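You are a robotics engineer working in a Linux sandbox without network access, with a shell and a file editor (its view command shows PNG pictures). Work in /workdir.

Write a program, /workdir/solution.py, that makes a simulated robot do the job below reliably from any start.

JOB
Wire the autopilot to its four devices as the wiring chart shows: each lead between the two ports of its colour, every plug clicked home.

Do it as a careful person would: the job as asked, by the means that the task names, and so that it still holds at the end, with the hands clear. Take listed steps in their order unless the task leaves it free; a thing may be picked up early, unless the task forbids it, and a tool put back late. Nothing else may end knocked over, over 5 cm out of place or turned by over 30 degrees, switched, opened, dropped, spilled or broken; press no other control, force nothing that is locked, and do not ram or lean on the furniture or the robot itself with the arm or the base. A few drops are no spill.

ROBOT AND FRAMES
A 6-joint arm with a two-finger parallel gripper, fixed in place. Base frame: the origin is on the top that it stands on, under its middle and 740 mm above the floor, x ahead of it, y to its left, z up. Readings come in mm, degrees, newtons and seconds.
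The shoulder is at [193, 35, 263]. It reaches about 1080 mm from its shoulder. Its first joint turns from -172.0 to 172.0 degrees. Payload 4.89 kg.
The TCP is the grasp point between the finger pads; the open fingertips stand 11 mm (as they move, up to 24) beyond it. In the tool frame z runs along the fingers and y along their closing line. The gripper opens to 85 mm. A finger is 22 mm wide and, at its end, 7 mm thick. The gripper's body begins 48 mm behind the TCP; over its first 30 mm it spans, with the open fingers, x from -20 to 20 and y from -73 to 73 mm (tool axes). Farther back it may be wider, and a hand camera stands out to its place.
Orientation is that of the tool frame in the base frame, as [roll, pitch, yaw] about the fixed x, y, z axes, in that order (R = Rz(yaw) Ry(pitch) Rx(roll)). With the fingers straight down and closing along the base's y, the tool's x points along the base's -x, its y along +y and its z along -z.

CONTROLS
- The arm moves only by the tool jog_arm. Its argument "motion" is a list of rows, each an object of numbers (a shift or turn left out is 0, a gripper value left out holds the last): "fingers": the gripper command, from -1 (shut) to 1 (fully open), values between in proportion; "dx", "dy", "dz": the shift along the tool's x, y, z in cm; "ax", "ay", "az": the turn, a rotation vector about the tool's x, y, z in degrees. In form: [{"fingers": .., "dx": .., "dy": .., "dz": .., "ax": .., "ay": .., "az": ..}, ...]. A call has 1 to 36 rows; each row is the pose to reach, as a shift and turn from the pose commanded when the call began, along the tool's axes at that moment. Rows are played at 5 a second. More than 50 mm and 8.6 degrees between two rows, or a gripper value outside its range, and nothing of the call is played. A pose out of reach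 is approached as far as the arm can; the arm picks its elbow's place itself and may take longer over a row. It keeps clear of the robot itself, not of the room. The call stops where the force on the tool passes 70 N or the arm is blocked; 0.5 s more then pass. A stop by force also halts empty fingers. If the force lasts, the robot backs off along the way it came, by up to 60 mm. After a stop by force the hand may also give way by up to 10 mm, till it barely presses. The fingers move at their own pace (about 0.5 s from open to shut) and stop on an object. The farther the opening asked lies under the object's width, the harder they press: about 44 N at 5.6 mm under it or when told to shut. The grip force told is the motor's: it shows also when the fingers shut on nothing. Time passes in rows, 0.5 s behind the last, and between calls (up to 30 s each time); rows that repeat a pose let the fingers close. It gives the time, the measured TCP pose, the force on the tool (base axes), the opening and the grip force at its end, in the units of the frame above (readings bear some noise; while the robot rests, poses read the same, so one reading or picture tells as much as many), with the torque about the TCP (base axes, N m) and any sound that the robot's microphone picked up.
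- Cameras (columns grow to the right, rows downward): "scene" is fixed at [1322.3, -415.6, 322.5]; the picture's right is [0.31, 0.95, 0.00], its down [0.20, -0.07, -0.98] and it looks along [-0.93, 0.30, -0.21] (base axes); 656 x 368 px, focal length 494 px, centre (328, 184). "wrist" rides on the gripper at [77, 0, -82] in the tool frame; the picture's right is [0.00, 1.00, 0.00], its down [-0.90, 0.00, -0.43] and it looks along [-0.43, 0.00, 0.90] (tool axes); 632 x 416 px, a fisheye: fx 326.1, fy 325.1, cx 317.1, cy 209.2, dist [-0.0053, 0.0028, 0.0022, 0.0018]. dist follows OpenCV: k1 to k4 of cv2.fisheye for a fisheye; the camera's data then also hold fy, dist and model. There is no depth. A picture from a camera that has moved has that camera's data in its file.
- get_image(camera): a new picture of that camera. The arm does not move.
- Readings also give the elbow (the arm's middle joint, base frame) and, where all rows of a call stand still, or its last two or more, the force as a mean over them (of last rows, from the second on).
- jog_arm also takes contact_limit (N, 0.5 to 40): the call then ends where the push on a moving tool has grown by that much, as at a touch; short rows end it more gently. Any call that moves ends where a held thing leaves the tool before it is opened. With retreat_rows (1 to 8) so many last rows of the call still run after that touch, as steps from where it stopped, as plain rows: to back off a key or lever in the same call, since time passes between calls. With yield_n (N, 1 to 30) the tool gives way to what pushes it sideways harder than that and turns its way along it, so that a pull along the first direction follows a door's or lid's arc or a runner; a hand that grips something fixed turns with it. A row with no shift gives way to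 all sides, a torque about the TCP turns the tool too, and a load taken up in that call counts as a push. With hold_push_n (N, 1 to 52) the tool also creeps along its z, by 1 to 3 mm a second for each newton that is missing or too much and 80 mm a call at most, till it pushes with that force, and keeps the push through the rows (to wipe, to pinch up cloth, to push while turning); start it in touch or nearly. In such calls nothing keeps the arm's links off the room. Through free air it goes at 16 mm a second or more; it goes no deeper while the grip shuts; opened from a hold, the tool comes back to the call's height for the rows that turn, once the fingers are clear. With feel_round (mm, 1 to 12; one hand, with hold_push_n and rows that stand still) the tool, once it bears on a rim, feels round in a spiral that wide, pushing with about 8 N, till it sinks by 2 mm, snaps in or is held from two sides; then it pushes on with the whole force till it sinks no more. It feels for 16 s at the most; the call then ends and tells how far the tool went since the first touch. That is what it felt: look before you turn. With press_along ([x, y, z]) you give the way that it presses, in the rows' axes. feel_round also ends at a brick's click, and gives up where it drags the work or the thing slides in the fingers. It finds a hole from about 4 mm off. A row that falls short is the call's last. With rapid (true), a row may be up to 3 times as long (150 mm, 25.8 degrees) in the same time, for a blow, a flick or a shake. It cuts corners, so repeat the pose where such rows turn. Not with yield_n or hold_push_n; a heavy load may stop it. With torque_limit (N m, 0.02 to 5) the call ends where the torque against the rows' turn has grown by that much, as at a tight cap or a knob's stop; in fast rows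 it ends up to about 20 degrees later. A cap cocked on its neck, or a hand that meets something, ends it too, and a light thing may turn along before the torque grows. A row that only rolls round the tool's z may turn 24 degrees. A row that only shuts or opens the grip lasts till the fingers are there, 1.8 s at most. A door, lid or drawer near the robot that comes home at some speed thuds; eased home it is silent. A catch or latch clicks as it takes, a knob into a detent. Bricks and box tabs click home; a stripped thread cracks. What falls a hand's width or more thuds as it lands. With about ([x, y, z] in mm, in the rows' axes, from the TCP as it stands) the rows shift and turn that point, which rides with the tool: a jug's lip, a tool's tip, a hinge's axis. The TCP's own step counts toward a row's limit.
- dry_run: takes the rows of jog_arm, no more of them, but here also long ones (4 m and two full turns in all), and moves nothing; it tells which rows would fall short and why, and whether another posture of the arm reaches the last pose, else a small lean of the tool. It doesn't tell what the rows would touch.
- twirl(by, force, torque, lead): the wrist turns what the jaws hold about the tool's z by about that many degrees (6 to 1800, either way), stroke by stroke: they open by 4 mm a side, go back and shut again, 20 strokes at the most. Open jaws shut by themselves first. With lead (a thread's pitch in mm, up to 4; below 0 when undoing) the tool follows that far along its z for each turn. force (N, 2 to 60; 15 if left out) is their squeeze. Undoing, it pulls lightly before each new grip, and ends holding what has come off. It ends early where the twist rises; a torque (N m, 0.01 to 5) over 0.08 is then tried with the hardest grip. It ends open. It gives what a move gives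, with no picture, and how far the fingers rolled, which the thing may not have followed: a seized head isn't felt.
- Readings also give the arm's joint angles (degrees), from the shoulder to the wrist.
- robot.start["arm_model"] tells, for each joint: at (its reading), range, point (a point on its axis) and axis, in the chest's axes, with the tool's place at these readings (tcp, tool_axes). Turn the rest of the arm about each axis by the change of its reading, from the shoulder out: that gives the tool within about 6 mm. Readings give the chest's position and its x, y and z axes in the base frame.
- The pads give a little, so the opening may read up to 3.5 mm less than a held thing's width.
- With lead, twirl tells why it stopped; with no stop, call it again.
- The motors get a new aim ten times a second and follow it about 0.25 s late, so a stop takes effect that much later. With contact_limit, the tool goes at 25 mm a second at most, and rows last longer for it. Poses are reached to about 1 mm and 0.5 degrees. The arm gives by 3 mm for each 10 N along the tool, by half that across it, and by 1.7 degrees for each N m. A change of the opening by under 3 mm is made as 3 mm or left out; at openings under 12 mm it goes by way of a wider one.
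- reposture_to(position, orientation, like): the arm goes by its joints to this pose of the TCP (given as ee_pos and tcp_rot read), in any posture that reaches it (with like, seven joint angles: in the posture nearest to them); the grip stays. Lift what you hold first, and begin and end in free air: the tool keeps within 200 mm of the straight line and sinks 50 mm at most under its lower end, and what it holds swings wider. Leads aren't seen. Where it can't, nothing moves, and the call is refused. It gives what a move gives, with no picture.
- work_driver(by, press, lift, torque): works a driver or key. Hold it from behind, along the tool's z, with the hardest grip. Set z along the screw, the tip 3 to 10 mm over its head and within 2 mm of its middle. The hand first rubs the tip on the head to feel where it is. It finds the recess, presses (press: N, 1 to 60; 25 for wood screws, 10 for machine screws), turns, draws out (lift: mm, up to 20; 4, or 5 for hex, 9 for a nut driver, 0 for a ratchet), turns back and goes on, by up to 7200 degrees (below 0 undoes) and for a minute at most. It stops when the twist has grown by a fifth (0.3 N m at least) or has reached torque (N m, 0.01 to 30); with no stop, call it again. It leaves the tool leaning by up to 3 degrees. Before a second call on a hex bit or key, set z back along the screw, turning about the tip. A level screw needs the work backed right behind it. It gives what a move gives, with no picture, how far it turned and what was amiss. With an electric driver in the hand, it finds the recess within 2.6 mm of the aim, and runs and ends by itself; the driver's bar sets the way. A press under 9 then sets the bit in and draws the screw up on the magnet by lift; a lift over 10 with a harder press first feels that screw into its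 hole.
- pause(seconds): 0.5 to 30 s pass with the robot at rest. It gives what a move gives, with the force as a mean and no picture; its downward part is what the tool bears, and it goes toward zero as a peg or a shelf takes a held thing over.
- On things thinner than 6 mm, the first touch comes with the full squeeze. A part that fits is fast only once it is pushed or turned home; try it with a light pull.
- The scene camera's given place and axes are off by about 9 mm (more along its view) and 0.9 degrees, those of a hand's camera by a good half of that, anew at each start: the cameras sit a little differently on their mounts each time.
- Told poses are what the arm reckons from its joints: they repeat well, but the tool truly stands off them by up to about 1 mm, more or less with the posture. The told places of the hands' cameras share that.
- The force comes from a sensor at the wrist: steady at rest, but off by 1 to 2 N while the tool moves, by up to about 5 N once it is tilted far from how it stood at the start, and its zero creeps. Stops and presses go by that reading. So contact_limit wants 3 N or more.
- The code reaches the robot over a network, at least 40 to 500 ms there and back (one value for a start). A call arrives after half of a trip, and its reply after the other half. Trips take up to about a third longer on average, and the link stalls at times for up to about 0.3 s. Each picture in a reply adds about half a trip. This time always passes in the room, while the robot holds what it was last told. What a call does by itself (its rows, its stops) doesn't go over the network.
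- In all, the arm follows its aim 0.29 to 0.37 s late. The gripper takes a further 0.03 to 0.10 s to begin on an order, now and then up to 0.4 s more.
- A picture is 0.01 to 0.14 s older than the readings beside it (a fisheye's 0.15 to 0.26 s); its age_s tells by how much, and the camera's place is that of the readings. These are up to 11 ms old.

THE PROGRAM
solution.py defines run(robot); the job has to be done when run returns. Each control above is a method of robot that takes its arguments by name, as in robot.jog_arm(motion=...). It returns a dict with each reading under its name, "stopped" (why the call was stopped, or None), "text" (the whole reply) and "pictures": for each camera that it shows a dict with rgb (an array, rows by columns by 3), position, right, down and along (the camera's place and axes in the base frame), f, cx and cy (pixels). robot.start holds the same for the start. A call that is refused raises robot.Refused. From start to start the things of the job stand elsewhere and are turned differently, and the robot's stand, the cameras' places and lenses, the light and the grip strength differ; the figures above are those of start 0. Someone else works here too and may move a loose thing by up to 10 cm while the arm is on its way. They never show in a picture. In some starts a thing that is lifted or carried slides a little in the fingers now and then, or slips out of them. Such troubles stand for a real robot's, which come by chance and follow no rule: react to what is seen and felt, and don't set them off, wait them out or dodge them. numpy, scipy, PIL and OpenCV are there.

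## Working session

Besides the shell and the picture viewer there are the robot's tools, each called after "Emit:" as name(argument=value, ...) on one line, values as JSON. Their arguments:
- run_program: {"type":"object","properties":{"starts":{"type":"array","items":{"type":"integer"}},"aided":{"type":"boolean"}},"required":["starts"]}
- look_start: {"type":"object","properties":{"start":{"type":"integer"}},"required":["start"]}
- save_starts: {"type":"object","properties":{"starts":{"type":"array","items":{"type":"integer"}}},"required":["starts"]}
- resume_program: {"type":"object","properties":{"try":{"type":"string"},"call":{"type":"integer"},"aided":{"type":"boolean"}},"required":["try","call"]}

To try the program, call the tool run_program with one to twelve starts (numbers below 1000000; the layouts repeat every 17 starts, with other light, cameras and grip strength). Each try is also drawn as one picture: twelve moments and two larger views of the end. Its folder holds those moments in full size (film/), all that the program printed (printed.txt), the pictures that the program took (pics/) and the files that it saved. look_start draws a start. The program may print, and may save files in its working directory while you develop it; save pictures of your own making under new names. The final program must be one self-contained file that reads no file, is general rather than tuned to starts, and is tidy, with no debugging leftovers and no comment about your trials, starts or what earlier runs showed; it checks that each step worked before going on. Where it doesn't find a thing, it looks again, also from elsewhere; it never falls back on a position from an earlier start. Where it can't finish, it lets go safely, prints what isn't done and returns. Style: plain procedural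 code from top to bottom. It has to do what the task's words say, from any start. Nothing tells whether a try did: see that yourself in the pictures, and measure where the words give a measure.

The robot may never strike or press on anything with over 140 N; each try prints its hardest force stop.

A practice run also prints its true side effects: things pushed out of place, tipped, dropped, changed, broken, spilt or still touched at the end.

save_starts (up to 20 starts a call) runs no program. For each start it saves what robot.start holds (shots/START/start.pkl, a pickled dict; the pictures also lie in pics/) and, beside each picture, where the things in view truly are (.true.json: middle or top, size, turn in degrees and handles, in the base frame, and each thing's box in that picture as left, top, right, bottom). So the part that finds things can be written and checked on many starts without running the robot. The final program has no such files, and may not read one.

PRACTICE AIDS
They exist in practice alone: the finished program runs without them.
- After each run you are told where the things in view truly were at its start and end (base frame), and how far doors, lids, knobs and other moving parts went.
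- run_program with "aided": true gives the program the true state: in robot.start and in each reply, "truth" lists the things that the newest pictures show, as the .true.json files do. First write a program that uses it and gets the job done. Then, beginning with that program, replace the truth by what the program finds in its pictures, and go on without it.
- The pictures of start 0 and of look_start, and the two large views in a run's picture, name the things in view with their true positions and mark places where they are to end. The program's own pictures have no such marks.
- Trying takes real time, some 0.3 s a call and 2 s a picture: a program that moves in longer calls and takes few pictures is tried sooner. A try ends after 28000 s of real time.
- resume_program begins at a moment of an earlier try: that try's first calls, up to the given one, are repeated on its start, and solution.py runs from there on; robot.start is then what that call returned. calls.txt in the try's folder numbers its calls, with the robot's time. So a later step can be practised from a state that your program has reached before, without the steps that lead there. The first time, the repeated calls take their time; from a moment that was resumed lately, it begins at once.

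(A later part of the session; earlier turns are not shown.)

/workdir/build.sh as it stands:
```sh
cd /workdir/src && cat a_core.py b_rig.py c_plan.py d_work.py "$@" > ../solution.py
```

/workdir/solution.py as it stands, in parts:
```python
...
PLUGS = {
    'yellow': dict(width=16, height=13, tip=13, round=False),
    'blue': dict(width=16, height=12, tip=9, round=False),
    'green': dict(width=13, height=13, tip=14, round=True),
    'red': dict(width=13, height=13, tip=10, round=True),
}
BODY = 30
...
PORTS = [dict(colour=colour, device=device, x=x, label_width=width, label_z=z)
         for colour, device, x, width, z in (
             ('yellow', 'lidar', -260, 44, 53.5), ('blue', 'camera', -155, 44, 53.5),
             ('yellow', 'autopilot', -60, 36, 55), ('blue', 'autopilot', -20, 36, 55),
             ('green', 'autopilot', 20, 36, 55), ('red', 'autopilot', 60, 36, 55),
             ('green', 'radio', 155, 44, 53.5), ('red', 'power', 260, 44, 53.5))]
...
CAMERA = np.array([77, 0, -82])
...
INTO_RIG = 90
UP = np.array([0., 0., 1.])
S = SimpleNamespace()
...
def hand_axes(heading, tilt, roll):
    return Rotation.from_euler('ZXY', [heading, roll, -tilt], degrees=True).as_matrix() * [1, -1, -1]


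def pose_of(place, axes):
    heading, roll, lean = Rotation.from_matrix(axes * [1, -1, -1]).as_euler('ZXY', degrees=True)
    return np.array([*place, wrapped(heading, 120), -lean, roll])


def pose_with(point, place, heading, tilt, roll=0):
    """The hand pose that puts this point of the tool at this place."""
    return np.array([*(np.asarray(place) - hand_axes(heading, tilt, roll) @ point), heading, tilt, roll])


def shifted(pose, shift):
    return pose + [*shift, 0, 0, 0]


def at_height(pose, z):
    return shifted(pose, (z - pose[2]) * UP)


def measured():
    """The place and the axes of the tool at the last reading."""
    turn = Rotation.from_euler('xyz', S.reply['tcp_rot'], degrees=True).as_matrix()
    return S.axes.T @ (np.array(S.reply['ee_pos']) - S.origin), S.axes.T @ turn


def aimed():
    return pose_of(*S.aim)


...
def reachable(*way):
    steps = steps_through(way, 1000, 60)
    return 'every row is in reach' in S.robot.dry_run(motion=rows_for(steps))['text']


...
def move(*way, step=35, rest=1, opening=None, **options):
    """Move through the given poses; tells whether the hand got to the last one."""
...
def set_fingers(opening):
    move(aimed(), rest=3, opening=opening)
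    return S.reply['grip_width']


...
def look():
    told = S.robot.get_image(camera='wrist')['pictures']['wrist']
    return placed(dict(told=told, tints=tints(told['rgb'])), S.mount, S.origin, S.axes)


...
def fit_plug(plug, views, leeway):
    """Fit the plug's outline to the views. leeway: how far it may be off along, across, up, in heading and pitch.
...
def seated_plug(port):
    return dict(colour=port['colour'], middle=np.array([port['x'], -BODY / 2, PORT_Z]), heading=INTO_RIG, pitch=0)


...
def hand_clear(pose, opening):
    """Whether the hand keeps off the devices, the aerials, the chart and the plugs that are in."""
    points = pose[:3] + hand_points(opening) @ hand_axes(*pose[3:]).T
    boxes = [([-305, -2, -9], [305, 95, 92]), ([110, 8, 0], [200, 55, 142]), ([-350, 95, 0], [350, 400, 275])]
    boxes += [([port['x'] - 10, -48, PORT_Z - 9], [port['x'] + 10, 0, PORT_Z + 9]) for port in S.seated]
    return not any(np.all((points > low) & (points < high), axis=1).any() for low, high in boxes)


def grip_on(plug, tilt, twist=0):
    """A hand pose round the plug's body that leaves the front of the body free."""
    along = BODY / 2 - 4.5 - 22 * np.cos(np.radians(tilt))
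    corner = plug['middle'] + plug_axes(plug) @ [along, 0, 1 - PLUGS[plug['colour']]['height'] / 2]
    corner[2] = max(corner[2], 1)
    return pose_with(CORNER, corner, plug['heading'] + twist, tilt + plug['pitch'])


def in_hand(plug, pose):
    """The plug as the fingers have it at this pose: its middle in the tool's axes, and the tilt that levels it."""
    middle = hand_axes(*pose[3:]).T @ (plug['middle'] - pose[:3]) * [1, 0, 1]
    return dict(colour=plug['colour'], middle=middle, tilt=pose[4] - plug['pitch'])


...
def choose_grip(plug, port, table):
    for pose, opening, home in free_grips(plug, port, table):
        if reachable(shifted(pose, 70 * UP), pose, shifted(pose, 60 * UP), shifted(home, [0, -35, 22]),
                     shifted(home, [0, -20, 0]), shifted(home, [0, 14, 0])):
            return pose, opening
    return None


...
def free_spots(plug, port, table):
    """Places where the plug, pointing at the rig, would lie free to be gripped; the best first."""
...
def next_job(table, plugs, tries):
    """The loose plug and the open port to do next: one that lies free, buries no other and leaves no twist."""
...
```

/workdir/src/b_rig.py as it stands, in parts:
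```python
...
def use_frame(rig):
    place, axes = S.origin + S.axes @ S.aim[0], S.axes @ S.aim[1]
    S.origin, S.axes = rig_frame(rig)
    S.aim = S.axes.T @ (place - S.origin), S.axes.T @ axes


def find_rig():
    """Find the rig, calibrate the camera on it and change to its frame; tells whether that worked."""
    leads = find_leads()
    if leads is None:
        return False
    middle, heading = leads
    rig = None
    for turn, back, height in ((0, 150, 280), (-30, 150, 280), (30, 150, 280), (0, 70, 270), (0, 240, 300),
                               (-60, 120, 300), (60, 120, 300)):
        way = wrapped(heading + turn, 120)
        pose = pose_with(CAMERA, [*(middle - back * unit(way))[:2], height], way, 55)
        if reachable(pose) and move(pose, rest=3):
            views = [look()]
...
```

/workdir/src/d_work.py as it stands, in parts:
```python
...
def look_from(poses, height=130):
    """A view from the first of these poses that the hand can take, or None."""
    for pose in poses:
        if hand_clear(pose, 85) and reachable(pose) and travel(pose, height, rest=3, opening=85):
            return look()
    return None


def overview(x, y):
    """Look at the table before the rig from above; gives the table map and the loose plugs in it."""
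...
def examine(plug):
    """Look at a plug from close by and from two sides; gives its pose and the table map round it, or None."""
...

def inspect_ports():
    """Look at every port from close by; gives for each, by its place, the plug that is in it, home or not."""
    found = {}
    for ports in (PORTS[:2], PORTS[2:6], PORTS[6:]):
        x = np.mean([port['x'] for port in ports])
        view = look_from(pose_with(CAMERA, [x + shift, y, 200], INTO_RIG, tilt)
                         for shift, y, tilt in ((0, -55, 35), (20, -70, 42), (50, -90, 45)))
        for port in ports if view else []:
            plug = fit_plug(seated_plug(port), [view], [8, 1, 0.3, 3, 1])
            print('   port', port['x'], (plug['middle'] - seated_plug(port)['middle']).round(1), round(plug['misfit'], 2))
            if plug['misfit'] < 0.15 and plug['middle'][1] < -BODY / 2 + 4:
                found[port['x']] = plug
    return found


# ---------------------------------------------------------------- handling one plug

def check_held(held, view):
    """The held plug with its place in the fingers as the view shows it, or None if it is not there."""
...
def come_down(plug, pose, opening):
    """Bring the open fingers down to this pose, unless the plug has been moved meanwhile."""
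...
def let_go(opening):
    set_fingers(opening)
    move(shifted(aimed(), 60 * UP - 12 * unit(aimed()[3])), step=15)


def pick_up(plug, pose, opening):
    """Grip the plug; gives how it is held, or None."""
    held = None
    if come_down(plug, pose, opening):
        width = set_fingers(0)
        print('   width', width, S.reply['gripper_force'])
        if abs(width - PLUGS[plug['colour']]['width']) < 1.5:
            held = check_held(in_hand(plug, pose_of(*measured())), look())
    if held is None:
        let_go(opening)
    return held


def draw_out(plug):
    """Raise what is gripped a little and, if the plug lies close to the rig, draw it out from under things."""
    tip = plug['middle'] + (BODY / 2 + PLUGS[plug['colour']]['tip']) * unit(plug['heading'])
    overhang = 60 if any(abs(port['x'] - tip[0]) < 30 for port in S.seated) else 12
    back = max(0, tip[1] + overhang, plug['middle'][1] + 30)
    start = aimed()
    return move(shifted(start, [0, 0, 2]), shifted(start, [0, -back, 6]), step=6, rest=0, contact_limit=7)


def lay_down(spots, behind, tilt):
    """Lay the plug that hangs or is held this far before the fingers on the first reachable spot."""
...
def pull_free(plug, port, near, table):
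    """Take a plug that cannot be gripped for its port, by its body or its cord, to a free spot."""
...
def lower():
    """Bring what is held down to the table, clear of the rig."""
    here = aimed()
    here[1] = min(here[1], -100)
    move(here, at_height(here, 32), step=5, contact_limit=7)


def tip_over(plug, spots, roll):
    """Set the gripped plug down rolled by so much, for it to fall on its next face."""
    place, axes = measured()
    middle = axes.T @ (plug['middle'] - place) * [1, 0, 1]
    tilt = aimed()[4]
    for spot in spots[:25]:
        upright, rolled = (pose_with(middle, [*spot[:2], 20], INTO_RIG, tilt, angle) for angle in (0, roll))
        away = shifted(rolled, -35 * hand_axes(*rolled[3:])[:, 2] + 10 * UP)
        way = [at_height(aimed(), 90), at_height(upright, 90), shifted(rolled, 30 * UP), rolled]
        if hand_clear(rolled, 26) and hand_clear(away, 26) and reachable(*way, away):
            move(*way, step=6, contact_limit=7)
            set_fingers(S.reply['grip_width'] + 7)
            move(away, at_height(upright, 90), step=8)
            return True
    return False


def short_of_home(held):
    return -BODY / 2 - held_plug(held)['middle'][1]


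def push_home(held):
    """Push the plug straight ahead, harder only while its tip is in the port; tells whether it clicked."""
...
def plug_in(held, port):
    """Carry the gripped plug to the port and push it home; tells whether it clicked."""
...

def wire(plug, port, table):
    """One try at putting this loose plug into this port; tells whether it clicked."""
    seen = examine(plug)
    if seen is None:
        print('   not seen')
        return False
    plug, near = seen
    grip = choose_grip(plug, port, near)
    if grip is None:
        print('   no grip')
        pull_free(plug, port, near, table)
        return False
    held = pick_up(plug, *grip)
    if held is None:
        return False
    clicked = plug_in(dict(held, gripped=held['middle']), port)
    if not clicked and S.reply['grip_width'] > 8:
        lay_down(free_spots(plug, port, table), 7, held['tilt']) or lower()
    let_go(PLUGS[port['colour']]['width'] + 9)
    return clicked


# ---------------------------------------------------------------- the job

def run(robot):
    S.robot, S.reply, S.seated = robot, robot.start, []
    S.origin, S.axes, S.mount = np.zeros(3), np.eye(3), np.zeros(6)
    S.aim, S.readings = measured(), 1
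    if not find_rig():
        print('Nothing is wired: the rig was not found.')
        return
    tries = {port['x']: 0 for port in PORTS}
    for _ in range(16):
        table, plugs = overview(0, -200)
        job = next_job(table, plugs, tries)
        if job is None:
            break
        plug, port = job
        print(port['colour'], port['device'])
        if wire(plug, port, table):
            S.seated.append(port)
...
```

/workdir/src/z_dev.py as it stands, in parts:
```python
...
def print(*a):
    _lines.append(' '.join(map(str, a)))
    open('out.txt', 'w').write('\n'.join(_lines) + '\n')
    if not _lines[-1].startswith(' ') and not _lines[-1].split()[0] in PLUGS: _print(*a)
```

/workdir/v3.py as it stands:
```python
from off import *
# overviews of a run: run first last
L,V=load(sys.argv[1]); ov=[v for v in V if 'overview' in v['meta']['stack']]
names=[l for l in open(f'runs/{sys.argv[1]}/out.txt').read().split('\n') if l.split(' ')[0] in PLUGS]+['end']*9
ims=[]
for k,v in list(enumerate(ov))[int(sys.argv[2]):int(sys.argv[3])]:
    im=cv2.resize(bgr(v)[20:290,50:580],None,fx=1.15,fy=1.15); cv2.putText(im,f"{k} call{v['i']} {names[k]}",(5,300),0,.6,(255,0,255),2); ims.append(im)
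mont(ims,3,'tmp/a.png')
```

View /workdir/tmp/a.png

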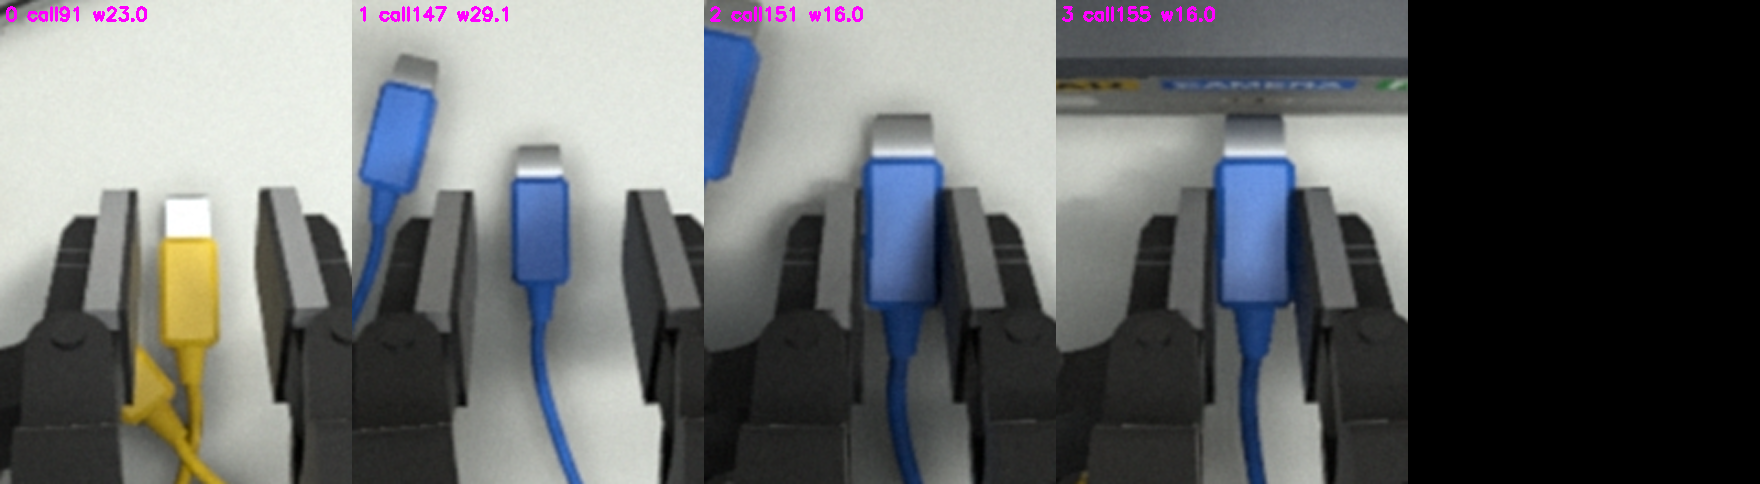

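```bash
cd /workdir; ls runs/016_start0; cp -r src tmp/src_v1; python - <<'E'
s=open('src/d_work.py').read()

a=s.index('def inspect_ports'); b=s.index('# ---------------------------------------------------------------- handling')
s=s[:a]+'''def inspect_ports(ports):
    """Look at neighbouring ports from close by; gives the plug in each, home or not, by the port's place."""
    x, found = np.mean([port['x'] for port in ports]), {}
    for shift, y, tilt in ((0, -55, 35), (30, -70, 42), (-25, -45, 35), (50, -90, 45)):
        view = look_from([pose_with(CAMERA, [x + shift, y, 200], INTO_RIG, tilt)])
        for port in ports if view else []:
            plug = fit_plug(seated_plug(port), [view], [8, 1, 0.3, 3, 1])
            print('   port', port['x'], (plug['middle'] - seated_plug(port)['middle']).round(1), round(plug['misfit'], 2))
            if plug['misfit'] < 0.15 and plug['middle'][1] < -BODY / 2 + 4:
                found.setdefault(port['x'], plug)
        if view and all(port['x'] in found for port in ports if port in S.seated):
            break
    return found


'''+s[b:]

a=s.index('def pick_up'); b=s.index('def draw_out')
s=s[:a]+'''def pick_up(plug, pose, opening):
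    """Grip the plug; gives how it is held, or None."""
    if not come_down(plug, pose, opening):
        return None
    width = set_fingers(0)
    print('   width', width, S.reply['gripper_force'])
    if abs(width - PLUGS[plug['colour']]['width']) > 1.5:
        return None
    return check_held(in_hand(plug, pose_of(*measured())), look())


'''+s[b:]

a=s.index('def tip_over'); b=s.index('def short_of_home')
s=s[:a]+'''def tip_over(plug, spots):
    """Set a flat plug that was gripped on its side down rolled, to the left and right by turns, to fall flat."""
    place, axes = measured()
    middle = axes.T @ (plug['middle'] - place) * [1, 0, 1]
    tilt, S.roll = aimed()[4], -S.roll
    draw_out(plug)
    for spot in spots[:120:3]:
        upright, rolled = (pose_with(middle, [*spot[:2], 14 + tilt / 2], INTO_RIG, tilt, roll) for roll in (0, S.roll))
        away = shifted(rolled, -35 * hand_axes(*rolled[3:])[:, 2] + 10 * UP)
        way = [at_height(aimed(), 90), at_height(upright, 90), shifted(rolled, 30 * UP), rolled]
        if hand_clear(rolled, 26) and hand_clear(away, 26) and reachable(*way, away):
            print('   tip', spot, S.roll)
            move(*way, step=6, contact_limit=7)
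            set_fingers(PLUGS[plug['colour']]['height'] + 7)
            move(away, at_height(upright, 90), step=8)
            return
    lower()


'''+s[b:]

a=s.index('def wire(')
s=s[:a]+'''def wire(plug, port, table):
    """One try at putting this loose plug into this port; tells whether it clicked."""
    seen = examine(plug)
    if seen is None:
        print('   not seen')
        return False
    plug, near = seen
    grip = choose_grip(plug, port, near)
    if grip is None:
        print('   no grip')
        pull_free(plug, port, near, table)
        return False
    kind = PLUGS[plug['colour']]
    held = pick_up(plug, *grip)
    if held is None:
        if not kind['round'] and abs(S.reply['grip_width'] - kind['height']) < 1:
            tip_over(plug, free_spots(plug, port, table))
        let_go(grip[1])
        return False
    clicked = plug_in(dict(held, gripped=held['middle']), port)
    if not clicked and S.reply['grip_width'] > 8 and not lay_down(free_spots(plug, port, table), 7, held['tilt']):
        lower()
    let_go(kind['width'] + 9)
    return clicked


def press_in(plug):
    """Grip a plug that sits loosely in its port and push it on; tells whether it is home then."""
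    opening = PLUGS[plug['colour']]['width'] + 9
    held = pick_up(plug, grip_on(plug, 35), opening)
    home = held is not None and (push_home(held) or short_of_home(held) < 1)
    let_go(opening)
    return home


# ---------------------------------------------------------------- the job

def find_job(tries):
    """The next loose plug, its port and the table map; looks from several places. None if there is no plug."""
    for x, y in ((0, -200), (-140, -150), (150, -150), (0, -100), (0, -300)):
        table, plugs = overview(x, y)
        job = next_job(table, plugs, tries)
        if job:
            return *job, table
    return None


def review_ports():
    """Bring the list of seated plugs up to date by sight, and push home what is only half in."""
    for ports in (PORTS[:2], PORTS[2:6], PORTS[6:]):
        found = inspect_ports(ports)
        for port in ports:
            plug = found.get(port['x'])
            if port in S.seated and plug and plug['middle'][1] > -BODY / 2 - 2.2:
                continue
            print('review', port['x'], port in S.seated, plug and plug['middle'].round(1))
            S.seated = [other for other in S.seated if other is not port]
            if plug and press_in(plug):
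                S.seated.append(port)


def wire_all():
    tries = {port['x']: 0 for port in PORTS}
    for _ in range(4):
        for _ in range(14):
            job = find_job(tries) if len(S.seated) < len(PORTS) else None
            if job is None:
                break
            plug, port, table = job
            print(port['colour'], port['device'])
            if wire(plug, port, table):
                S.seated.append(port)
            else:
                tries[port['x']] += 1
        review_ports()
        if len(S.seated) == len(PORTS):
            break
    print('DONE', len(S.seated), S.reply['clock'], list(tries.values()))


def run(robot):
    S.robot, S.reply, S.seated, S.roll = robot, robot.start, [], -60
    S.origin, S.axes, S.mount = np.zeros(3), np.eye(3), np.zeros(6)
    S.aim, S.readings = measured(), 1
    try:
        if find_rig() or find_rig():
            wire_all()
        else:
            print('The rig was not found.')
    except robot.Refused as refusal:
        print('The robot refused a move:', refusal)
        S.aim = measured()
        set_fingers(max(25, S.reply['grip_width']))
    move(at_height(aimed(), max(aimed()[2], 200)))
    for port in PORTS:
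        if port not in S.seated:
            print(f"Not done: the {port['colour']} lead is not clicked into the {port['device']}.")
'''
open('src/d_work.py','w').write(s)

s=open('src/b_rig.py').read()
s=s.replace('''    """Find the rig, calibrate the camera on it and change to its frame; tells whether that worked."""
    leads''','''    """Find the rig, calibrate the camera on it and change to its frame; tells whether that worked."""
    use_frame([0, 0, 0])
    S.mount = np.zeros(6)
    leads''')
open('src/b_rig.py','w').write(s)
E
sh build.sh z_dev.py; python -c "import ast;ast.parse(open('/workdir/solution.py').read())"
```

```text
calls.txt
film
film.png
log.pkl
out.txt
pics
printed.txt
solution.py
```

Emit:
run_program(starts=[18,19,20,21,24,27,28,29,30,31,32,33])

```text
start 18: the program ran to its end; ended at 500 s after 282 calls; force stops 0; side effects: none; picture: runs/019_start18/film.png
truly, at the start (base frame, mm): yellow lead middle [457.0, -161.0, 3.0]; yellow plug middle [410.0, -62.0, 7.0], turned 10.0 degrees; yellow plug middle [469.0, -52.0, 7.0], turned 10.0 degrees; blue lead middle [345.0, -267.0, 3.0]; blue plug middle [295.0, -171.0, 6.0], turned 11.0 degrees; blue plug middle [354.0, -160.0, 6.0], turned 11.0 degrees; green lead middle [751.0, -233.0, 3.0]; green plug middle [716.0, -129.0, 7.0], turned 3.0 degrees; green plug middle [776.0, -126.0, 7.0], turned 3.0 degrees; red lead middle [574.0, -214.0, 3.0]; red plug middle [558.0, -107.0, 7.0], turned -8.0 degrees; red plug middle [618.0, -115.0, 7.0], turned -8.0 degrees
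truly, at the end (base frame, mm): yellow lead middle [380.0, -133.0, 19.0]; yellow plug middle [280.0, -38.0, 40.0], turned 0.0 degrees; yellow plug middle [480.0, -38.0, 40.0], turned 0.0 degrees; blue lead middle [449.0, -138.0, 22.0]; blue plug middle [385.0, -39.0, 40.0], turned 0.0 degrees; blue plug middle [520.0, -39.0, 40.0], turned 0.0 degrees; green lead middle [650.0, -138.0, 21.0]; green plug middle [560.0, -37.0, 40.0], turned 1.0 degrees; green plug middle [695.0, -37.0, 40.0], turned 0.0 degrees; red lead middle [681.0, -129.0, 22.0]; red plug middle [600.0, -39.0, 40.0], turned 0.0 degrees; red plug middle [799.0, -39.0, 40.0], turned -2.0 degrees; wiring chart middle [673.0, 154.0, 133.0], turned -3.0 degrees
rig at [540.8 -24.3  -0. ], from 45 label sightings that agree to 0.23 px
DONE 8 498.3 [0, 1, 0, 0, 0, 0, 1, 0]

start 19: the program ran to its end; ended at 1789 s after 1209 calls; force stops 0; side effects: none; picture: runs/019_start19/film.png
truly, at the start (base frame, mm): yellow lead middle [338.0, -432.0, 3.0]; yellow plug middle [382.0, -332.0, 7.0], turned -39.0 degrees; yellow plug middle [428.0, -370.0, 7.0], turned -39.0 degrees; blue lead middle [120.0, -367.0, 3.0]; blue plug middle [169.0, -271.0, 6.0], turned -43.0 degrees; blue plug middle [213.0, -312.0, 6.0], turned -43.0 degrees; green lead middle [461.0, -609.0, 4.0]; green plug middle [534.0, -515.0, 7.0], turned -49.0 degrees; green plug middle [548.0, -566.0, 7.0], turned -45.0 degrees; red lead middle [425.0, -566.0, 4.0]; red plug middle [429.0, -459.0, 7.0], turned -19.0 degrees; red plug middle [487.0, -476.0, 7.0], turned -16.0 degrees; wiring chart middle [529.0, -139.0, 133.0], turned -36.0 degrees
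truly, at the end (base frame, mm): yellow lead middle [288.0, -383.0, 15.0]; yellow plug middle [303.0, -315.0, 9.0], turned -53.0 degrees; yellow plug middle [384.0, -295.0, 40.0], turned -45.0 degrees; blue lead middle [291.0, -344.0, 18.0]; blue plug middle [315.0, -230.0, 39.0], turned -45.0 degrees; blue plug middle [411.0, -325.0, 40.0], turned -45.0 degrees; green lead middle [447.0, -498.0, 12.0]; green plug middle [441.0, -351.0, 40.0], turned -45.0 degrees; green plug middle [602.0, -544.0, 7.0], turned -94.0 degrees; red lead middle [465.0, -512.0, 21.0]; red plug middle [467.0, -381.0, 40.0], turned -45.0 degrees; red plug middle [609.0, -523.0, 40.0], turned -45.0 degrees; wiring chart middle [529.0, -139.0, 133.0], turned -36.0 degrees
rig at [ 436. -328.  -45.], from 45 label sightings that agree to 0.21 px
review -260 False None
review 155 False [154.8 -16.2  39.9]
review -260 False None
review 155 False [154.7 -16.5  39.9]
review -260 False None
review 155 False [154.7 -16.3  39.9]
review -260 False None
review 155 False [154.7 -16.5  39.9]
DONE 6 1787.5 [26, 0, 0, 0, 0, 0, 24, 0]
Not done: the yellow lead is not clicked into the lidar.
Not done: the green lead is not clicked into the radio.

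start 20: the program ran to its end; ended at 530 s after 245 calls; force stops 0; side effects: none; picture: runs/019_start20/film.png
truly, at the start (base frame, mm): yellow lead middle [487.0, -250.0, 3.0]; yellow plug middle [434.0, -156.0, 7.0], turned 13.0 degrees; yellow plug middle [492.0, -138.0, 7.0], turned 12.0 degrees; blue lead middle [299.0, -255.0, 3.0]; blue plug middle [271.0, -151.0, 6.0], turned -1.0 degrees; blue plug middle [331.0, -151.0, 6.0], turned -1.0 degrees; green lead middle [794.0, -242.0, 3.0]; green plug middle [755.0, -139.0, 7.0], turned 5.0 degrees; green plug middle [814.0, -133.0, 7.0], turned 5.0 degrees; red lead middle [558.0, -253.0, 5.0]; red plug middle [546.0, -149.0, 6.0], turned -10.0 degrees; red plug middle [604.0, -153.0, 7.0], turned -8.0 degrees
truly, at the end (base frame, mm): yellow lead middle [381.0, -135.0, 22.0]; yellow plug middle [280.0, -37.0, 40.0], turned 0.0 degrees; yellow plug middle [480.0, -38.0, 40.0], turned 0.0 degrees; blue lead middle [452.0, -140.0, 20.0]; blue plug middle [385.0, -40.0, 40.0], turned 0.0 degrees; blue plug middle [520.0, -39.0, 40.0], turned 0.0 degrees; green lead middle [604.0, -100.0, 34.0]; green plug middle [560.0, -37.0, 40.0], turned 0.0 degrees; green plug middle [695.0, -37.0, 40.0], turned -1.0 degrees; red lead middle [696.0, -132.0, 17.0]; red plug middle [600.0, -39.0, 40.0], turned -1.0 degrees; red plug middle [800.0, -39.0, 40.0], turned 0.0 degrees; wiring chart middle [667.0, 202.0, 133.0], turned -6.0 degrees
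rig at [ 5.406e+02 -2.440e+01 -1.000e-01], from 44 label sightings that agree to 0.26 px
DONE 8 526.6 [0, 0, 0, 0, 0, 0, 0, 0]

start 21: the program ran to its end; ended at 1983 s after 1069 calls; force stops 0; side effects: none; picture: runs/019_start21/film.png
truly, at the start (base frame, mm): yellow lead middle [339.0, -436.0, 3.0]; yellow plug middle [370.0, -331.0, 7.0], turned -32.0 degrees; yellow plug middle [421.0, -363.0, 7.0], turned -32.0 degrees; blue lead middle [171.0, -263.0, 3.0]; blue plug middle [242.0, -182.0, 6.0], turned -57.0 degrees; blue plug middle [275.0, -232.0, 6.0], turned -57.0 degrees; green lead middle [476.0, -585.0, 4.0]; green plug middle [531.0, -489.0, 7.0], turned -47.0 degrees; green plug middle [573.0, -533.0, 7.0], turned -46.0 degrees; red lead middle [403.0, -560.0, 4.0]; red plug middle [421.0, -454.0, 7.0], turned -26.0 degrees; red plug middle [475.0, -480.0, 7.0], turned -26.0 degrees
truly, at the end (base frame, mm): yellow lead middle [258.0, -353.0, 15.0]; yellow plug middle [224.0, -230.0, 9.0], turned -14.0 degrees; yellow plug middle [384.0, -295.0, 40.0], turned -45.0 degrees; blue lead middle [292.0, -348.0, 20.0]; blue plug middle [315.0, -230.0, 40.0], turned -45.0 degrees; blue plug middle [411.0, -325.0, 40.0], turned -45.0 degrees; green lead middle [434.0, -486.0, 23.0]; green plug middle [441.0, -352.0, 40.0], turned -43.0 degrees; green plug middle [536.0, -447.0, 40.0], turned -45.0 degrees; red lead middle [400.0, -497.0, 22.0]; red plug middle [466.0, -382.0, 40.0], turned -45.0 degrees; red plug middle [421.0, -450.0, 9.0], turned -101.0 degrees
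rig at [ 435.4 -329.1  -45. ], from 46 label sightings that agree to 0.26 px
review -260 False None
review 260 False None
review -260 False None
review 260 False [260.2 -15.   39.9]
review -260 False None
review 260 False None
review -260 False None
review 260 False [260.2 -15.1  39.9]
DONE 6 1980.9 [26, 0, 0, 0, 0, 0, 0, 24]
Not done: the yellow lead is not clicked into the lidar.
Not done: the red lead is not clicked into the power.

start 24: the program ran to its end; ended at 456 s after 257 calls; force stops 0; side effects: none; picture: runs/019_start24/film.png
truly, at the start (base frame, mm): yellow lead middle [408.0, -257.0, 3.0]; yellow plug middle [414.0, -147.0, 7.0], turned -19.0 degrees; yellow plug middle [470.0, -167.0, 7.0], turned -19.0 degrees; blue lead middle [260.0, -271.0, 3.0]; blue plug middle [288.0, -167.0, 6.0], turned -31.0 degrees; blue plug middle [339.0, -198.0, 6.0], turned -31.0 degrees; green lead middle [784.0, -224.0, 3.0]; green plug middle [793.0, -115.0, 7.0], turned -20.0 degrees; green plug middle [849.0, -135.0, 7.0], turned -20.0 degrees; red lead middle [580.0, -209.0, 3.0]; red plug middle [578.0, -101.0, 7.0], turned -15.0 degrees; red plug middle [636.0, -117.0, 7.0], turned -15.0 degrees
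truly, at the end (base frame, mm): yellow lead middle [382.0, -185.0, 22.0]; yellow plug middle [280.0, -87.0, 40.0], turned 0.0 degrees; yellow plug middle [480.0, -87.0, 40.0], turned 0.0 degrees; blue lead middle [452.0, -190.0, 20.0]; blue plug middle [385.0, -90.0, 40.0], turned 0.0 degrees; blue plug middle [520.0, -89.0, 40.0], turned 0.0 degrees; green lead middle [641.0, -153.0, 33.0]; green plug middle [560.0, -87.0, 40.0], turned 1.0 degrees; green plug middle [696.0, -87.0, 40.0], turned 1.0 degrees; red lead middle [671.0, -173.0, 31.0]; red plug middle [600.0, -89.0, 40.0], turned 0.0 degrees; red plug middle [800.0, -89.0, 40.0], turned 0.0 degrees; wiring chart middle [559.0, 137.0, 133.0], turned -7.0 degrees
rig at [ 5.399e+02 -7.350e+01 -1.000e-01], from 40 label sightings that agree to 0.29 px
DONE 8 454.2 [0, 0, 0, 0, 0, 0, 0, 0]

start 27: the program ran to its end; ended at 940 s after 444 calls; force stops 0; side effects: none; picture: runs/019_start27/film.png
truly, at the start (base frame, mm): yellow lead middle [358.0, -168.0, 3.0]; yellow plug middle [368.0, -59.0, 7.0], turned -21.0 degrees; yellow plug middle [424.0, -80.0, 7.0], turned -21.0 degrees; blue lead middle [282.0, -189.0, 4.0]; blue plug middle [253.0, -83.0, 6.0], turned -2.0 degrees; blue plug middle [314.0, -87.0, 6.0], turned 1.0 degrees; green lead middle [722.0, -283.0, 2.0]; green plug middle [721.0, -173.0, 7.0], turned -15.0 degrees; green plug middle [778.0, -188.0, 7.0], turned -15.0 degrees; red lead middle [552.0, -176.0, 3.0]; red plug middle [512.0, -75.0, 7.0], turned 6.0 degrees; red plug middle [571.0, -69.0, 7.0], turned 6.0 degrees; wiring chart middle [422.0, 193.0, 133.0], turned -8.0 degrees
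truly, at the end (base frame, mm): yellow lead middle [365.0, -131.0, 23.0]; yellow plug middle [280.0, -38.0, 40.0], turned 0.0 degrees; yellow plug middle [479.0, -39.0, 40.0], turned -3.0 degrees; blue lead middle [451.0, -140.0, 20.0]; blue plug middle [385.0, -40.0, 40.0], turned 0.0 degrees; blue plug middle [520.0, -40.0, 40.0], turned 0.0 degrees; green lead middle [620.0, -134.0, 24.0]; green plug middle [560.0, -37.0, 40.0], turned 0.0 degrees; green plug middle [695.0, -37.0, 40.0], turned -1.0 degrees; red lead middle [717.0, -155.0, 13.0]; red plug middle [605.0, -81.0, 7.0], turned 48.0 degrees; red plug middle [799.0, -41.0, 40.0], turned -3.0 degrees; wiring chart middle [422.0, 193.0, 133.0], turned -8.0 degrees
rig at [ 5.398e+02 -2.420e+01  1.000e-01], from 44 label sightings that agree to 0.33 px
review 20 False [ 20.1 -15.1  39.9]
DONE 8 936.8 [4, 0, 0, 0, 3, 0, 0, 1]

start 28: the program ran to its end; ended at 480 s after 248 calls; force stops 0; side effects: none; picture: runs/019_start28/film.png
truly, at the start (base frame, mm): yellow lead middle [444.0, -233.0, 3.0]; yellow plug middle [465.0, -126.0, 7.0], turned -27.0 degrees; yellow plug middle [519.0, -153.0, 7.0], turned -27.0 degrees; blue lead middle [285.0, -205.0, 3.0]; blue plug middle [318.0, -103.0, 6.0], turned -34.0 degrees; blue plug middle [368.0, -136.0, 6.0], turned -34.0 degrees; green lead middle [735.0, -202.0, 4.0]; green plug middle [696.0, -98.0, 6.0], turned 8.0 degrees; green plug middle [754.0, -94.0, 7.0], turned 4.0 degrees; red lead middle [633.0, -176.0, 3.0]; red plug middle [591.0, -77.0, 7.0], turned 6.0 degrees; red plug middle [650.0, -70.0, 7.0], turned 7.0 degrees; wiring chart middle [451.0, 173.0, 133.0], turned 1.0 degrees
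truly, at the end (base frame, mm): yellow lead middle [398.0, -131.0, 25.0]; yellow plug middle [280.0, -38.0, 40.0], turned 0.0 degrees; yellow plug middle [480.0, -38.0, 40.0], turned 0.0 degrees; blue lead middle [428.0, -137.0, 21.0]; blue plug middle [385.0, -40.0, 40.0], turned 0.0 degrees; blue plug middle [520.0, -40.0, 40.0], turned 0.0 degrees; green lead middle [626.0, -140.0, 21.0]; green plug middle [560.0, -37.0, 40.0], turned 0.0 degrees; green plug middle [695.0, -37.0, 40.0], turned 0.0 degrees; red lead middle [701.0, -135.0, 23.0]; red plug middle [600.0, -40.0, 40.0], turned 0.0 degrees; red plug middle [800.0, -40.0, 40.0], turned 0.0 degrees; wiring chart middle [451.0, 173.0, 133.0], turned 1.0 degrees
rig at [ 5.404e+02 -2.510e+01  1.000e-01], from 46 label sightings that agree to 0.29 px
DONE 8 476.9 [0, 0, 0, 0, 0, 0, 0, 0]

start 29: the program ran to its end; ended at 461 s after 251 calls; force stops 0; side effects: none; picture: runs/019_start29/film.png
truly, at the start (base frame, mm): yellow lead middle [529.0, -266.0, 3.0]; yellow plug middle [470.0, -173.0, 7.0], turned 17.0 degrees; yellow plug middle [528.0, -156.0, 7.0], turned 17.0 degrees; blue lead middle [319.0, -208.0, 3.0]; blue plug middle [256.0, -120.0, 6.0], turned 19.0 degrees; blue plug middle [313.0, -100.0, 6.0], turned 20.0 degrees; green lead middle [781.0, -229.0, 3.0]; green plug middle [780.0, -118.0, 7.0], turned -15.0 degrees; green plug middle [838.0, -134.0, 7.0], turned -15.0 degrees; red lead middle [630.0, -216.0, 3.0]; red plug middle [615.0, -109.0, 7.0], turned -8.0 degrees; red plug middle [675.0, -117.0, 7.0], turned -8.0 degrees; wiring chart middle [459.0, 248.0, 133.0], turned -7.0 degrees
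truly, at the end (base frame, mm): yellow lead middle [406.0, -122.0, 26.0]; yellow plug middle [280.0, -38.0, 40.0], turned 0.0 degrees; yellow plug middle [480.0, -38.0, 40.0], turned 0.0 degrees; blue lead middle [477.0, -115.0, 28.0]; blue plug middle [385.0, -40.0, 40.0], turned 0.0 degrees; blue plug middle [520.0, -39.0, 40.0], turned 0.0 degrees; green lead middle [627.0, -140.0, 20.0]; green plug middle [560.0, -37.0, 40.0], turned 0.0 degrees; green plug middle [695.0, -37.0, 40.0], turned 0.0 degrees; red lead middle [696.0, -134.0, 21.0]; red plug middle [600.0, -39.0, 40.0], turned 0.0 degrees; red plug middle [800.0, -39.0, 40.0], turned 0.0 degrees
rig at [539.6 -25.2  -0. ], from 48 label sightings that agree to 0.22 px
DONE 8 458.7 [0, 0, 0, 0, 0, 0, 0, 0]

start 30: the program ran to its end; ended at 553 s after 282 calls; force stops 0; side effects: none; picture: runs/019_start30/film.png
truly, at the start (base frame, mm): yellow lead middle [517.0, -225.0, 3.0]; yellow plug middle [500.0, -117.0, 7.0], turned -7.0 degrees; yellow plug middle [560.0, -125.0, 7.0], turned -7.0 degrees; blue lead middle [249.0, -249.0, 3.0]; blue plug middle [279.0, -145.0, 6.0], turned -33.0 degrees; blue plug middle [330.0, -178.0, 6.0], turned -33.0 degrees; green lead middle [737.0, -244.0, 4.0]; green plug middle [748.0, -135.0, 6.0], turned -18.0 degrees; green plug middle [803.0, -155.0, 7.0], turned -22.0 degrees; red lead middle [653.0, -227.0, 4.0]; red plug middle [632.0, -116.0, 7.0], turned -2.0 degrees; red plug middle [696.0, -130.0, 7.0], turned -9.0 degrees
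truly, at the end (base frame, mm): yellow lead middle [400.0, -176.0, 19.0]; yellow plug middle [280.0, -88.0, 40.0], turned 0.0 degrees; yellow plug middle [480.0, -88.0, 40.0], turned 0.0 degrees; blue lead middle [474.0, -162.0, 29.0]; blue plug middle [386.0, -90.0, 40.0], turned 2.0 degrees; blue plug middle [520.0, -90.0, 40.0], turned 0.0 degrees; green lead middle [627.0, -190.0, 20.0]; green plug middle [560.0, -87.0, 40.0], turned 0.0 degrees; green plug middle [695.0, -87.0, 40.0], turned 0.0 degrees; red lead middle [701.0, -184.0, 18.0]; red plug middle [600.0, -90.0, 39.0], turned -1.0 degrees; red plug middle [800.0, -89.0, 40.0], turned 0.0 degrees; wiring chart middle [490.0, 174.0, 133.0], turned 5.0 degrees
rig at [ 5.406e+02 -7.390e+01  1.000e-01], from 46 label sightings that agree to 0.29 px
DONE 8 550.0 [0, 0, 0, 0, 0, 0, 1, 0]

start 31: the program ran to its end; ended at 504 s after 268 calls; force stops 0; side effects: none; picture: runs/019_start31/film.png
truly, at the start (base frame, mm): yellow lead middle [522.0, -255.0, 3.0]; yellow plug middle [451.0, -170.0, 7.0], turned 24.0 degrees; yellow plug middle [506.0, -146.0, 7.0], turned 24.0 degrees; blue lead middle [283.0, -263.0, 3.0]; blue plug middle [316.0, -160.0, 6.0], turned -34.0 degrees; blue plug middle [366.0, -194.0, 6.0], turned -34.0 degrees; green lead middle [833.0, -277.0, 3.0]; green plug middle [787.0, -177.0, 7.0], turned 9.0 degrees; green plug middle [846.0, -168.0, 7.0], turned 9.0 degrees; red lead middle [681.0, -205.0, 3.0]; red plug middle [646.0, -102.0, 7.0], turned 3.0 degrees; red plug middle [706.0, -100.0, 7.0], turned 3.0 degrees; wiring chart middle [581.0, 219.0, 133.0], turned -1.0 degrees
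truly, at the end (base frame, mm): yellow lead middle [380.0, -185.0, 23.0]; yellow plug middle [280.0, -88.0, 40.0], turned 0.0 degrees; yellow plug middle [480.0, -88.0, 40.0], turned 0.0 degrees; blue lead middle [454.0, -190.0, 20.0]; blue plug middle [385.0, -89.0, 40.0], turned 0.0 degrees; blue plug middle [520.0, -89.0, 40.0], turned 0.0 degrees; green lead middle [653.0, -184.0, 25.0]; green plug middle [560.0, -88.0, 40.0], turned 0.0 degrees; green plug middle [695.0, -87.0, 40.0], turned 0.0 degrees; red lead middle [701.0, -183.0, 19.0]; red plug middle [600.0, -89.0, 40.0], turned 1.0 degrees; red plug middle [800.0, -89.0, 40.0], turned 0.0 degrees; wiring chart middle [581.0, 219.0, 133.0], turned -1.0 degrees
rig at [540.5 -73.6   0. ], from 45 label sightings that agree to 0.21 px
DONE 8 501.6 [0, 0, 0, 0, 0, 0, 1, 0]

start 32: the program ran to its end; ended at 604 s after 314 calls; force stops 0; side effects: none; picture: runs/019_start32/film.png
truly, at the start (base frame, mm): yellow lead middle [507.0, -236.0, 4.0]; yellow plug middle [464.0, -129.0, 7.0], turned 11.0 degrees; yellow plug middle [537.0, -132.0, 7.0], turned 1.0 degrees; blue lead middle [269.0, -326.0, 3.0]; blue plug middle [287.0, -220.0, 6.0], turned -26.0 degrees; blue plug middle [341.0, -246.0, 6.0], turned -26.0 degrees; green lead middle [784.0, -240.0, 3.0]; green plug middle [751.0, -135.0, 7.0], turned 2.0 degrees; green plug middle [811.0, -133.0, 7.0], turned 2.0 degrees; red lead middle [596.0, -215.0, 3.0]; red plug middle [627.0, -111.0, 7.0], turned -33.0 degrees; red plug middle [677.0, -144.0, 7.0], turned -33.0 degrees; wiring chart middle [558.0, 149.0, 133.0], turned -19.0 degrees
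truly, at the end (base frame, mm): yellow lead middle [379.0, -185.0, 22.0]; yellow plug middle [280.0, -88.0, 40.0], turned 0.0 degrees; yellow plug middle [480.0, -88.0, 40.0], turned 0.0 degrees; blue lead middle [454.0, -190.0, 19.0]; blue plug middle [385.0, -89.0, 40.0], turned 0.0 degrees; blue plug middle [520.0, -90.0, 40.0], turned 0.0 degrees; green lead middle [625.0, -190.0, 19.0]; green plug middle [560.0, -87.0, 40.0], turned 0.0 degrees; green plug middle [695.0, -87.0, 40.0], turned 0.0 degrees; red lead middle [699.0, -185.0, 22.0]; red plug middle [600.0, -89.0, 40.0], turned 1.0 degrees; red plug middle [800.0, -90.0, 40.0], turned -1.0 degrees; wiring chart middle [558.0, 149.0, 133.0], turned -19.0 degrees
rig at [540.3 -75.2   0. ], from 48 label sightings that agree to 0.25 px
DONE 8 601.1 [0, 1, 1, 0, 0, 0, 1, 0]

start 33: the program ran to its end; ended at 950 s after 462 calls; force stops 0; side effects: none; picture: runs/019_start33/film.png
truly, at the start (base frame, mm): yellow lead middle [398.0, -224.0, 3.0]; yellow plug middle [324.0, -142.0, 7.0], turned 26.0 degrees; yellow plug middle [378.0, -116.0, 7.0], turned 26.0 degrees; blue lead middle [222.0, -212.0, 3.0]; blue plug middle [168.0, -119.0, 6.0], turned 14.0 degrees; blue plug middle [226.0, -104.0, 6.0], turned 14.0 degrees; green lead middle [682.0, -212.0, 3.0]; green plug middle [700.0, -104.0, 7.0], turned -25.0 degrees; green plug middle [755.0, -129.0, 7.0], turned -25.0 degrees; red lead middle [552.0, -243.0, 3.0]; red plug middle [575.0, -137.0, 7.0], turned -28.0 degrees; red plug middle [628.0, -166.0, 7.0], turned -28.0 degrees; wiring chart middle [496.0, 164.0, 133.0], turned 5.0 degrees
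truly, at the end (base frame, mm): yellow lead middle [313.0, -180.0, 24.0]; yellow plug middle [230.0, -88.0, 40.0], turned 0.0 degrees; yellow plug middle [429.0, -88.0, 41.0], turned -3.0 degrees; blue lead middle [400.0, -191.0, 23.0]; blue plug middle [335.0, -90.0, 40.0], turned 0.0 degrees; blue plug middle [470.0, -90.0, 40.0], turned 0.0 degrees; green lead middle [575.0, -190.0, 20.0]; green plug middle [510.0, -87.0, 40.0], turned 0.0 degrees; green plug middle [645.0, -87.0, 40.0], turned 0.0 degrees; red lead middle [651.0, -184.0, 22.0]; red plug middle [550.0, -89.0, 40.0], turned 1.0 degrees; red plug middle [750.0, -89.0, 40.0], turned 0.0 degrees; wiring chart middle [496.0, 164.0, 133.0], turned 5.0 degrees
rig at [489.6 -73.9   0. ], from 43 label sightings that agree to 0.29 px
review -60 True [-62.5 -17.5  40.1]
review -60 False [-61.6 -14.7  40.1]
DONE 8 946.6 [2, 0, 14, 0, 0, 0, 1, 0]
```

```bash
cd /workdir; cut -c1-110 runs/019_start27/out.txt | tail -n +2 | grep -v '^   again\|^   down' | head -170
```

```text
yellow autopilot
   seen [-116.9  -58.1    7.6] [68.91, 1.48, 0.0] 2
   width 16.0 43.1
   held [ 0.11 -0.04] [0.   0.04 0.86]
   held [-0.25 -0.26] [0.1  0.05 0.99]
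   push 20 True 0.7 [ 0.6 -2.2 -1.2]
red autopilot
   seen [-28.2 -51.2   7.4] [95.57, 1.21, 0.0] 2
   width 12.8 42.7
   held [-0.16 -0.18] [0.02 0.03 0.32]
   held [0.04 0.08] [0.06 0.   0.19]
   push 20 True 0.1 [ 0.5 -1.4  1.7]
blue autopilot
   seen [-225.   -63.1    7.1] [93.5, 2.82, 0.01] 2
   width 16.0 42.7
   held [ 0.18 -0.06] [0.18 0.05 0.47]
   held [ 0.31 -0.1 ] [-0.07  0.04  0.52]
   push 20 True -0.0 [-0.1 -1.3 -1.6]
green radio
   seen [ 237.5 -166.6    7.5] [75.42, 0.0, 0.0] 2
   width 12.8 42.7
   held [ 0.47 -0.25] [ 0.15  0.   -0.26]
   held [ 0.01 -0.15] [ 0.08  0.   -0.26]
   push 20 True 0.2 [ 1.7 -2.4 -1.2]
green autopilot
   seen [160.2 -88.6   7.9] [62.62, 2.12, 0.05] 2
   no grip
   cord 43 6.5
   lay [225.  -85.    6.5] 43
blue camera
   seen [-250.1  -66.     7.5] [147.75, 2.33, 0.01] 2
   width 16.0 42.4
   held [-0.34  0.03] [ 0.31  0.08 -0.93]
   held [-0.04 -0.15] [0.11 0.04 0.62]
   push 20 True 0.2 [-0.7 -1.2 -2.1]
red power
   seen [ 36.8 -45.    7.7] [116.92, 1.14, 0.01] 2
   no grip
   cord 73 2.9
   lay [105.  -70.    6.5] 73
red power
   seen [122.5 -73.1   9.2] [69.96, -7.38, 0.0] 2
   width 12.8 42.9
   held [ 0.08 -0.08] [0.31 0.01 0.08]
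   held [ 0.09 -0.14] [-0.15  0.01 -0.01]
   push 20 True 0.4 [ 0.7 -2.2 -0.8]
green autopilot
   seen [221.1 -80.1   8.2] [87.46, 2.9, 0.08] 2
   no grip
   cord 13 12.4
   lay [  30.  -160.     6.5] 13
   tow stopped stopped in row 36: the force on the tool changed by as much as was asked; the commanded pose no
yellow lidar
   seen [-169.1  -32.8    7.8] [101.67, -0.86, 0.0] 2
   no grip
   cord 151 2.3
   lay [-210.   -70.     6.5] 151
   tow stopped stopped in row 24: the force on the tool changed by as much as was asked; the commanded pose no
yellow lidar
   seen [-168.6  -81.9    7.1] [121.06, 2.02, 0.0] 2
   no grip
   cord 115 2.9
   lay [-225.   -85.     6.5] 115
yellow lidar
   seen [-198.7 -131.9    9.1] [139.99, 1.78, 0.03] 2
   width 13.1 42.9
   tip [-225.   -85.     6.5] 60
yellow lidar
   seen [-236.   -92.1    8.7] [129.27, 1.78, 0.03] 2
   width 12.8 42.9
   tip [-105.   -85.     6.5] -60
yellow lidar
   seen [-87.6 -89.8   7.5] [70.61, 1.32, 0.0] 2
   width 16.0 42.7
   held [ 0.06 -0.32] [0.01 0.05 1.07]
   held [0.02 0.02] [0.22 0.04 1.03]
   push 20 True 0.0 [ 0.1 -1.1 -0.5]
   port -260 [-0.4  4.7  0.1] 0.1
   port -155 [ 0.3  0.8 -0. ] 0.02
   port -260 [-0.4  5.6  0.1] 0.11
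   port -155 [ 0.   0.7 -0. ] 0.01
   port -260 [-0.3  3.8  0.1] 0.08
   port -155 [ 0.4  0.7 -0. ] 0.02
   port -60 [-1.2 -0.9  0. ] 0.0
   port -20 [-0.   2.5  0. ] 0.08
   port 20 [ 0.1 -0.1 -0.1] 0.09
   port 60 [ 0.3  0.4 -0.1] 0.11
review 20 False [ 20.1 -15.1  39.9]
   width 0.0 34.4
   port 155 [ 0.1 -0.  -0. ] 0.0
   port 260 [-0.7 -1.1 -0. ] 0.01
green autopilot
   seen [  83.9 -127.7    7.8] [124.9, 1.38, 0.0] 2
   no grip
   cord 109 2.3
   lay [  45.  -160.     6.5] 109
green autopilot
   seen [  95.1 -124.9    8. ] [76.35, 1.4, 0.0] 2
   width 12.8 42.4
   held [ 0.52 -0.4 ] [ 0.11  0.02 -0.09]
   held [0.21 0.24] [ 0.01  0.   -0.16]
   push 20 True -0.0 [-0.8 -1.7  1.3]
   port -260 [-0.1  4.5  0.1] 0.1
   port -155 [ 0.6  0.7 -0. ] 0.03
   port -260 [-0.2  5.   0.1] 0.11
   port -155 [ 0.1  0.8 -0. ] 0.02
   port -260 [-0.3  3.8  0.1] 0.07
   port -155 [ 0.4  0.7 -0. ] 0.03
   port -60 [-1.5 -0.9  0. ] 0.01
   port -20 [-0.2  2.5  0. ] 0.06
   port 20 [ 0.3  0.5 -0. ] 0.0
   port 60 [ 0.2 -0.3 -0.1] 0.08
   port 155 [-0.3 -0.1 -0. ] 0.0
   port 260 [-0.4 -1.3 -0. ] 0.0
DONE 8 936.8 [4, 0, 0, 0, 3, 0, 0, 1]
```

```bash
cd /workdir; python v3.py 019_start27 0 18
```

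```text
(no output)
```

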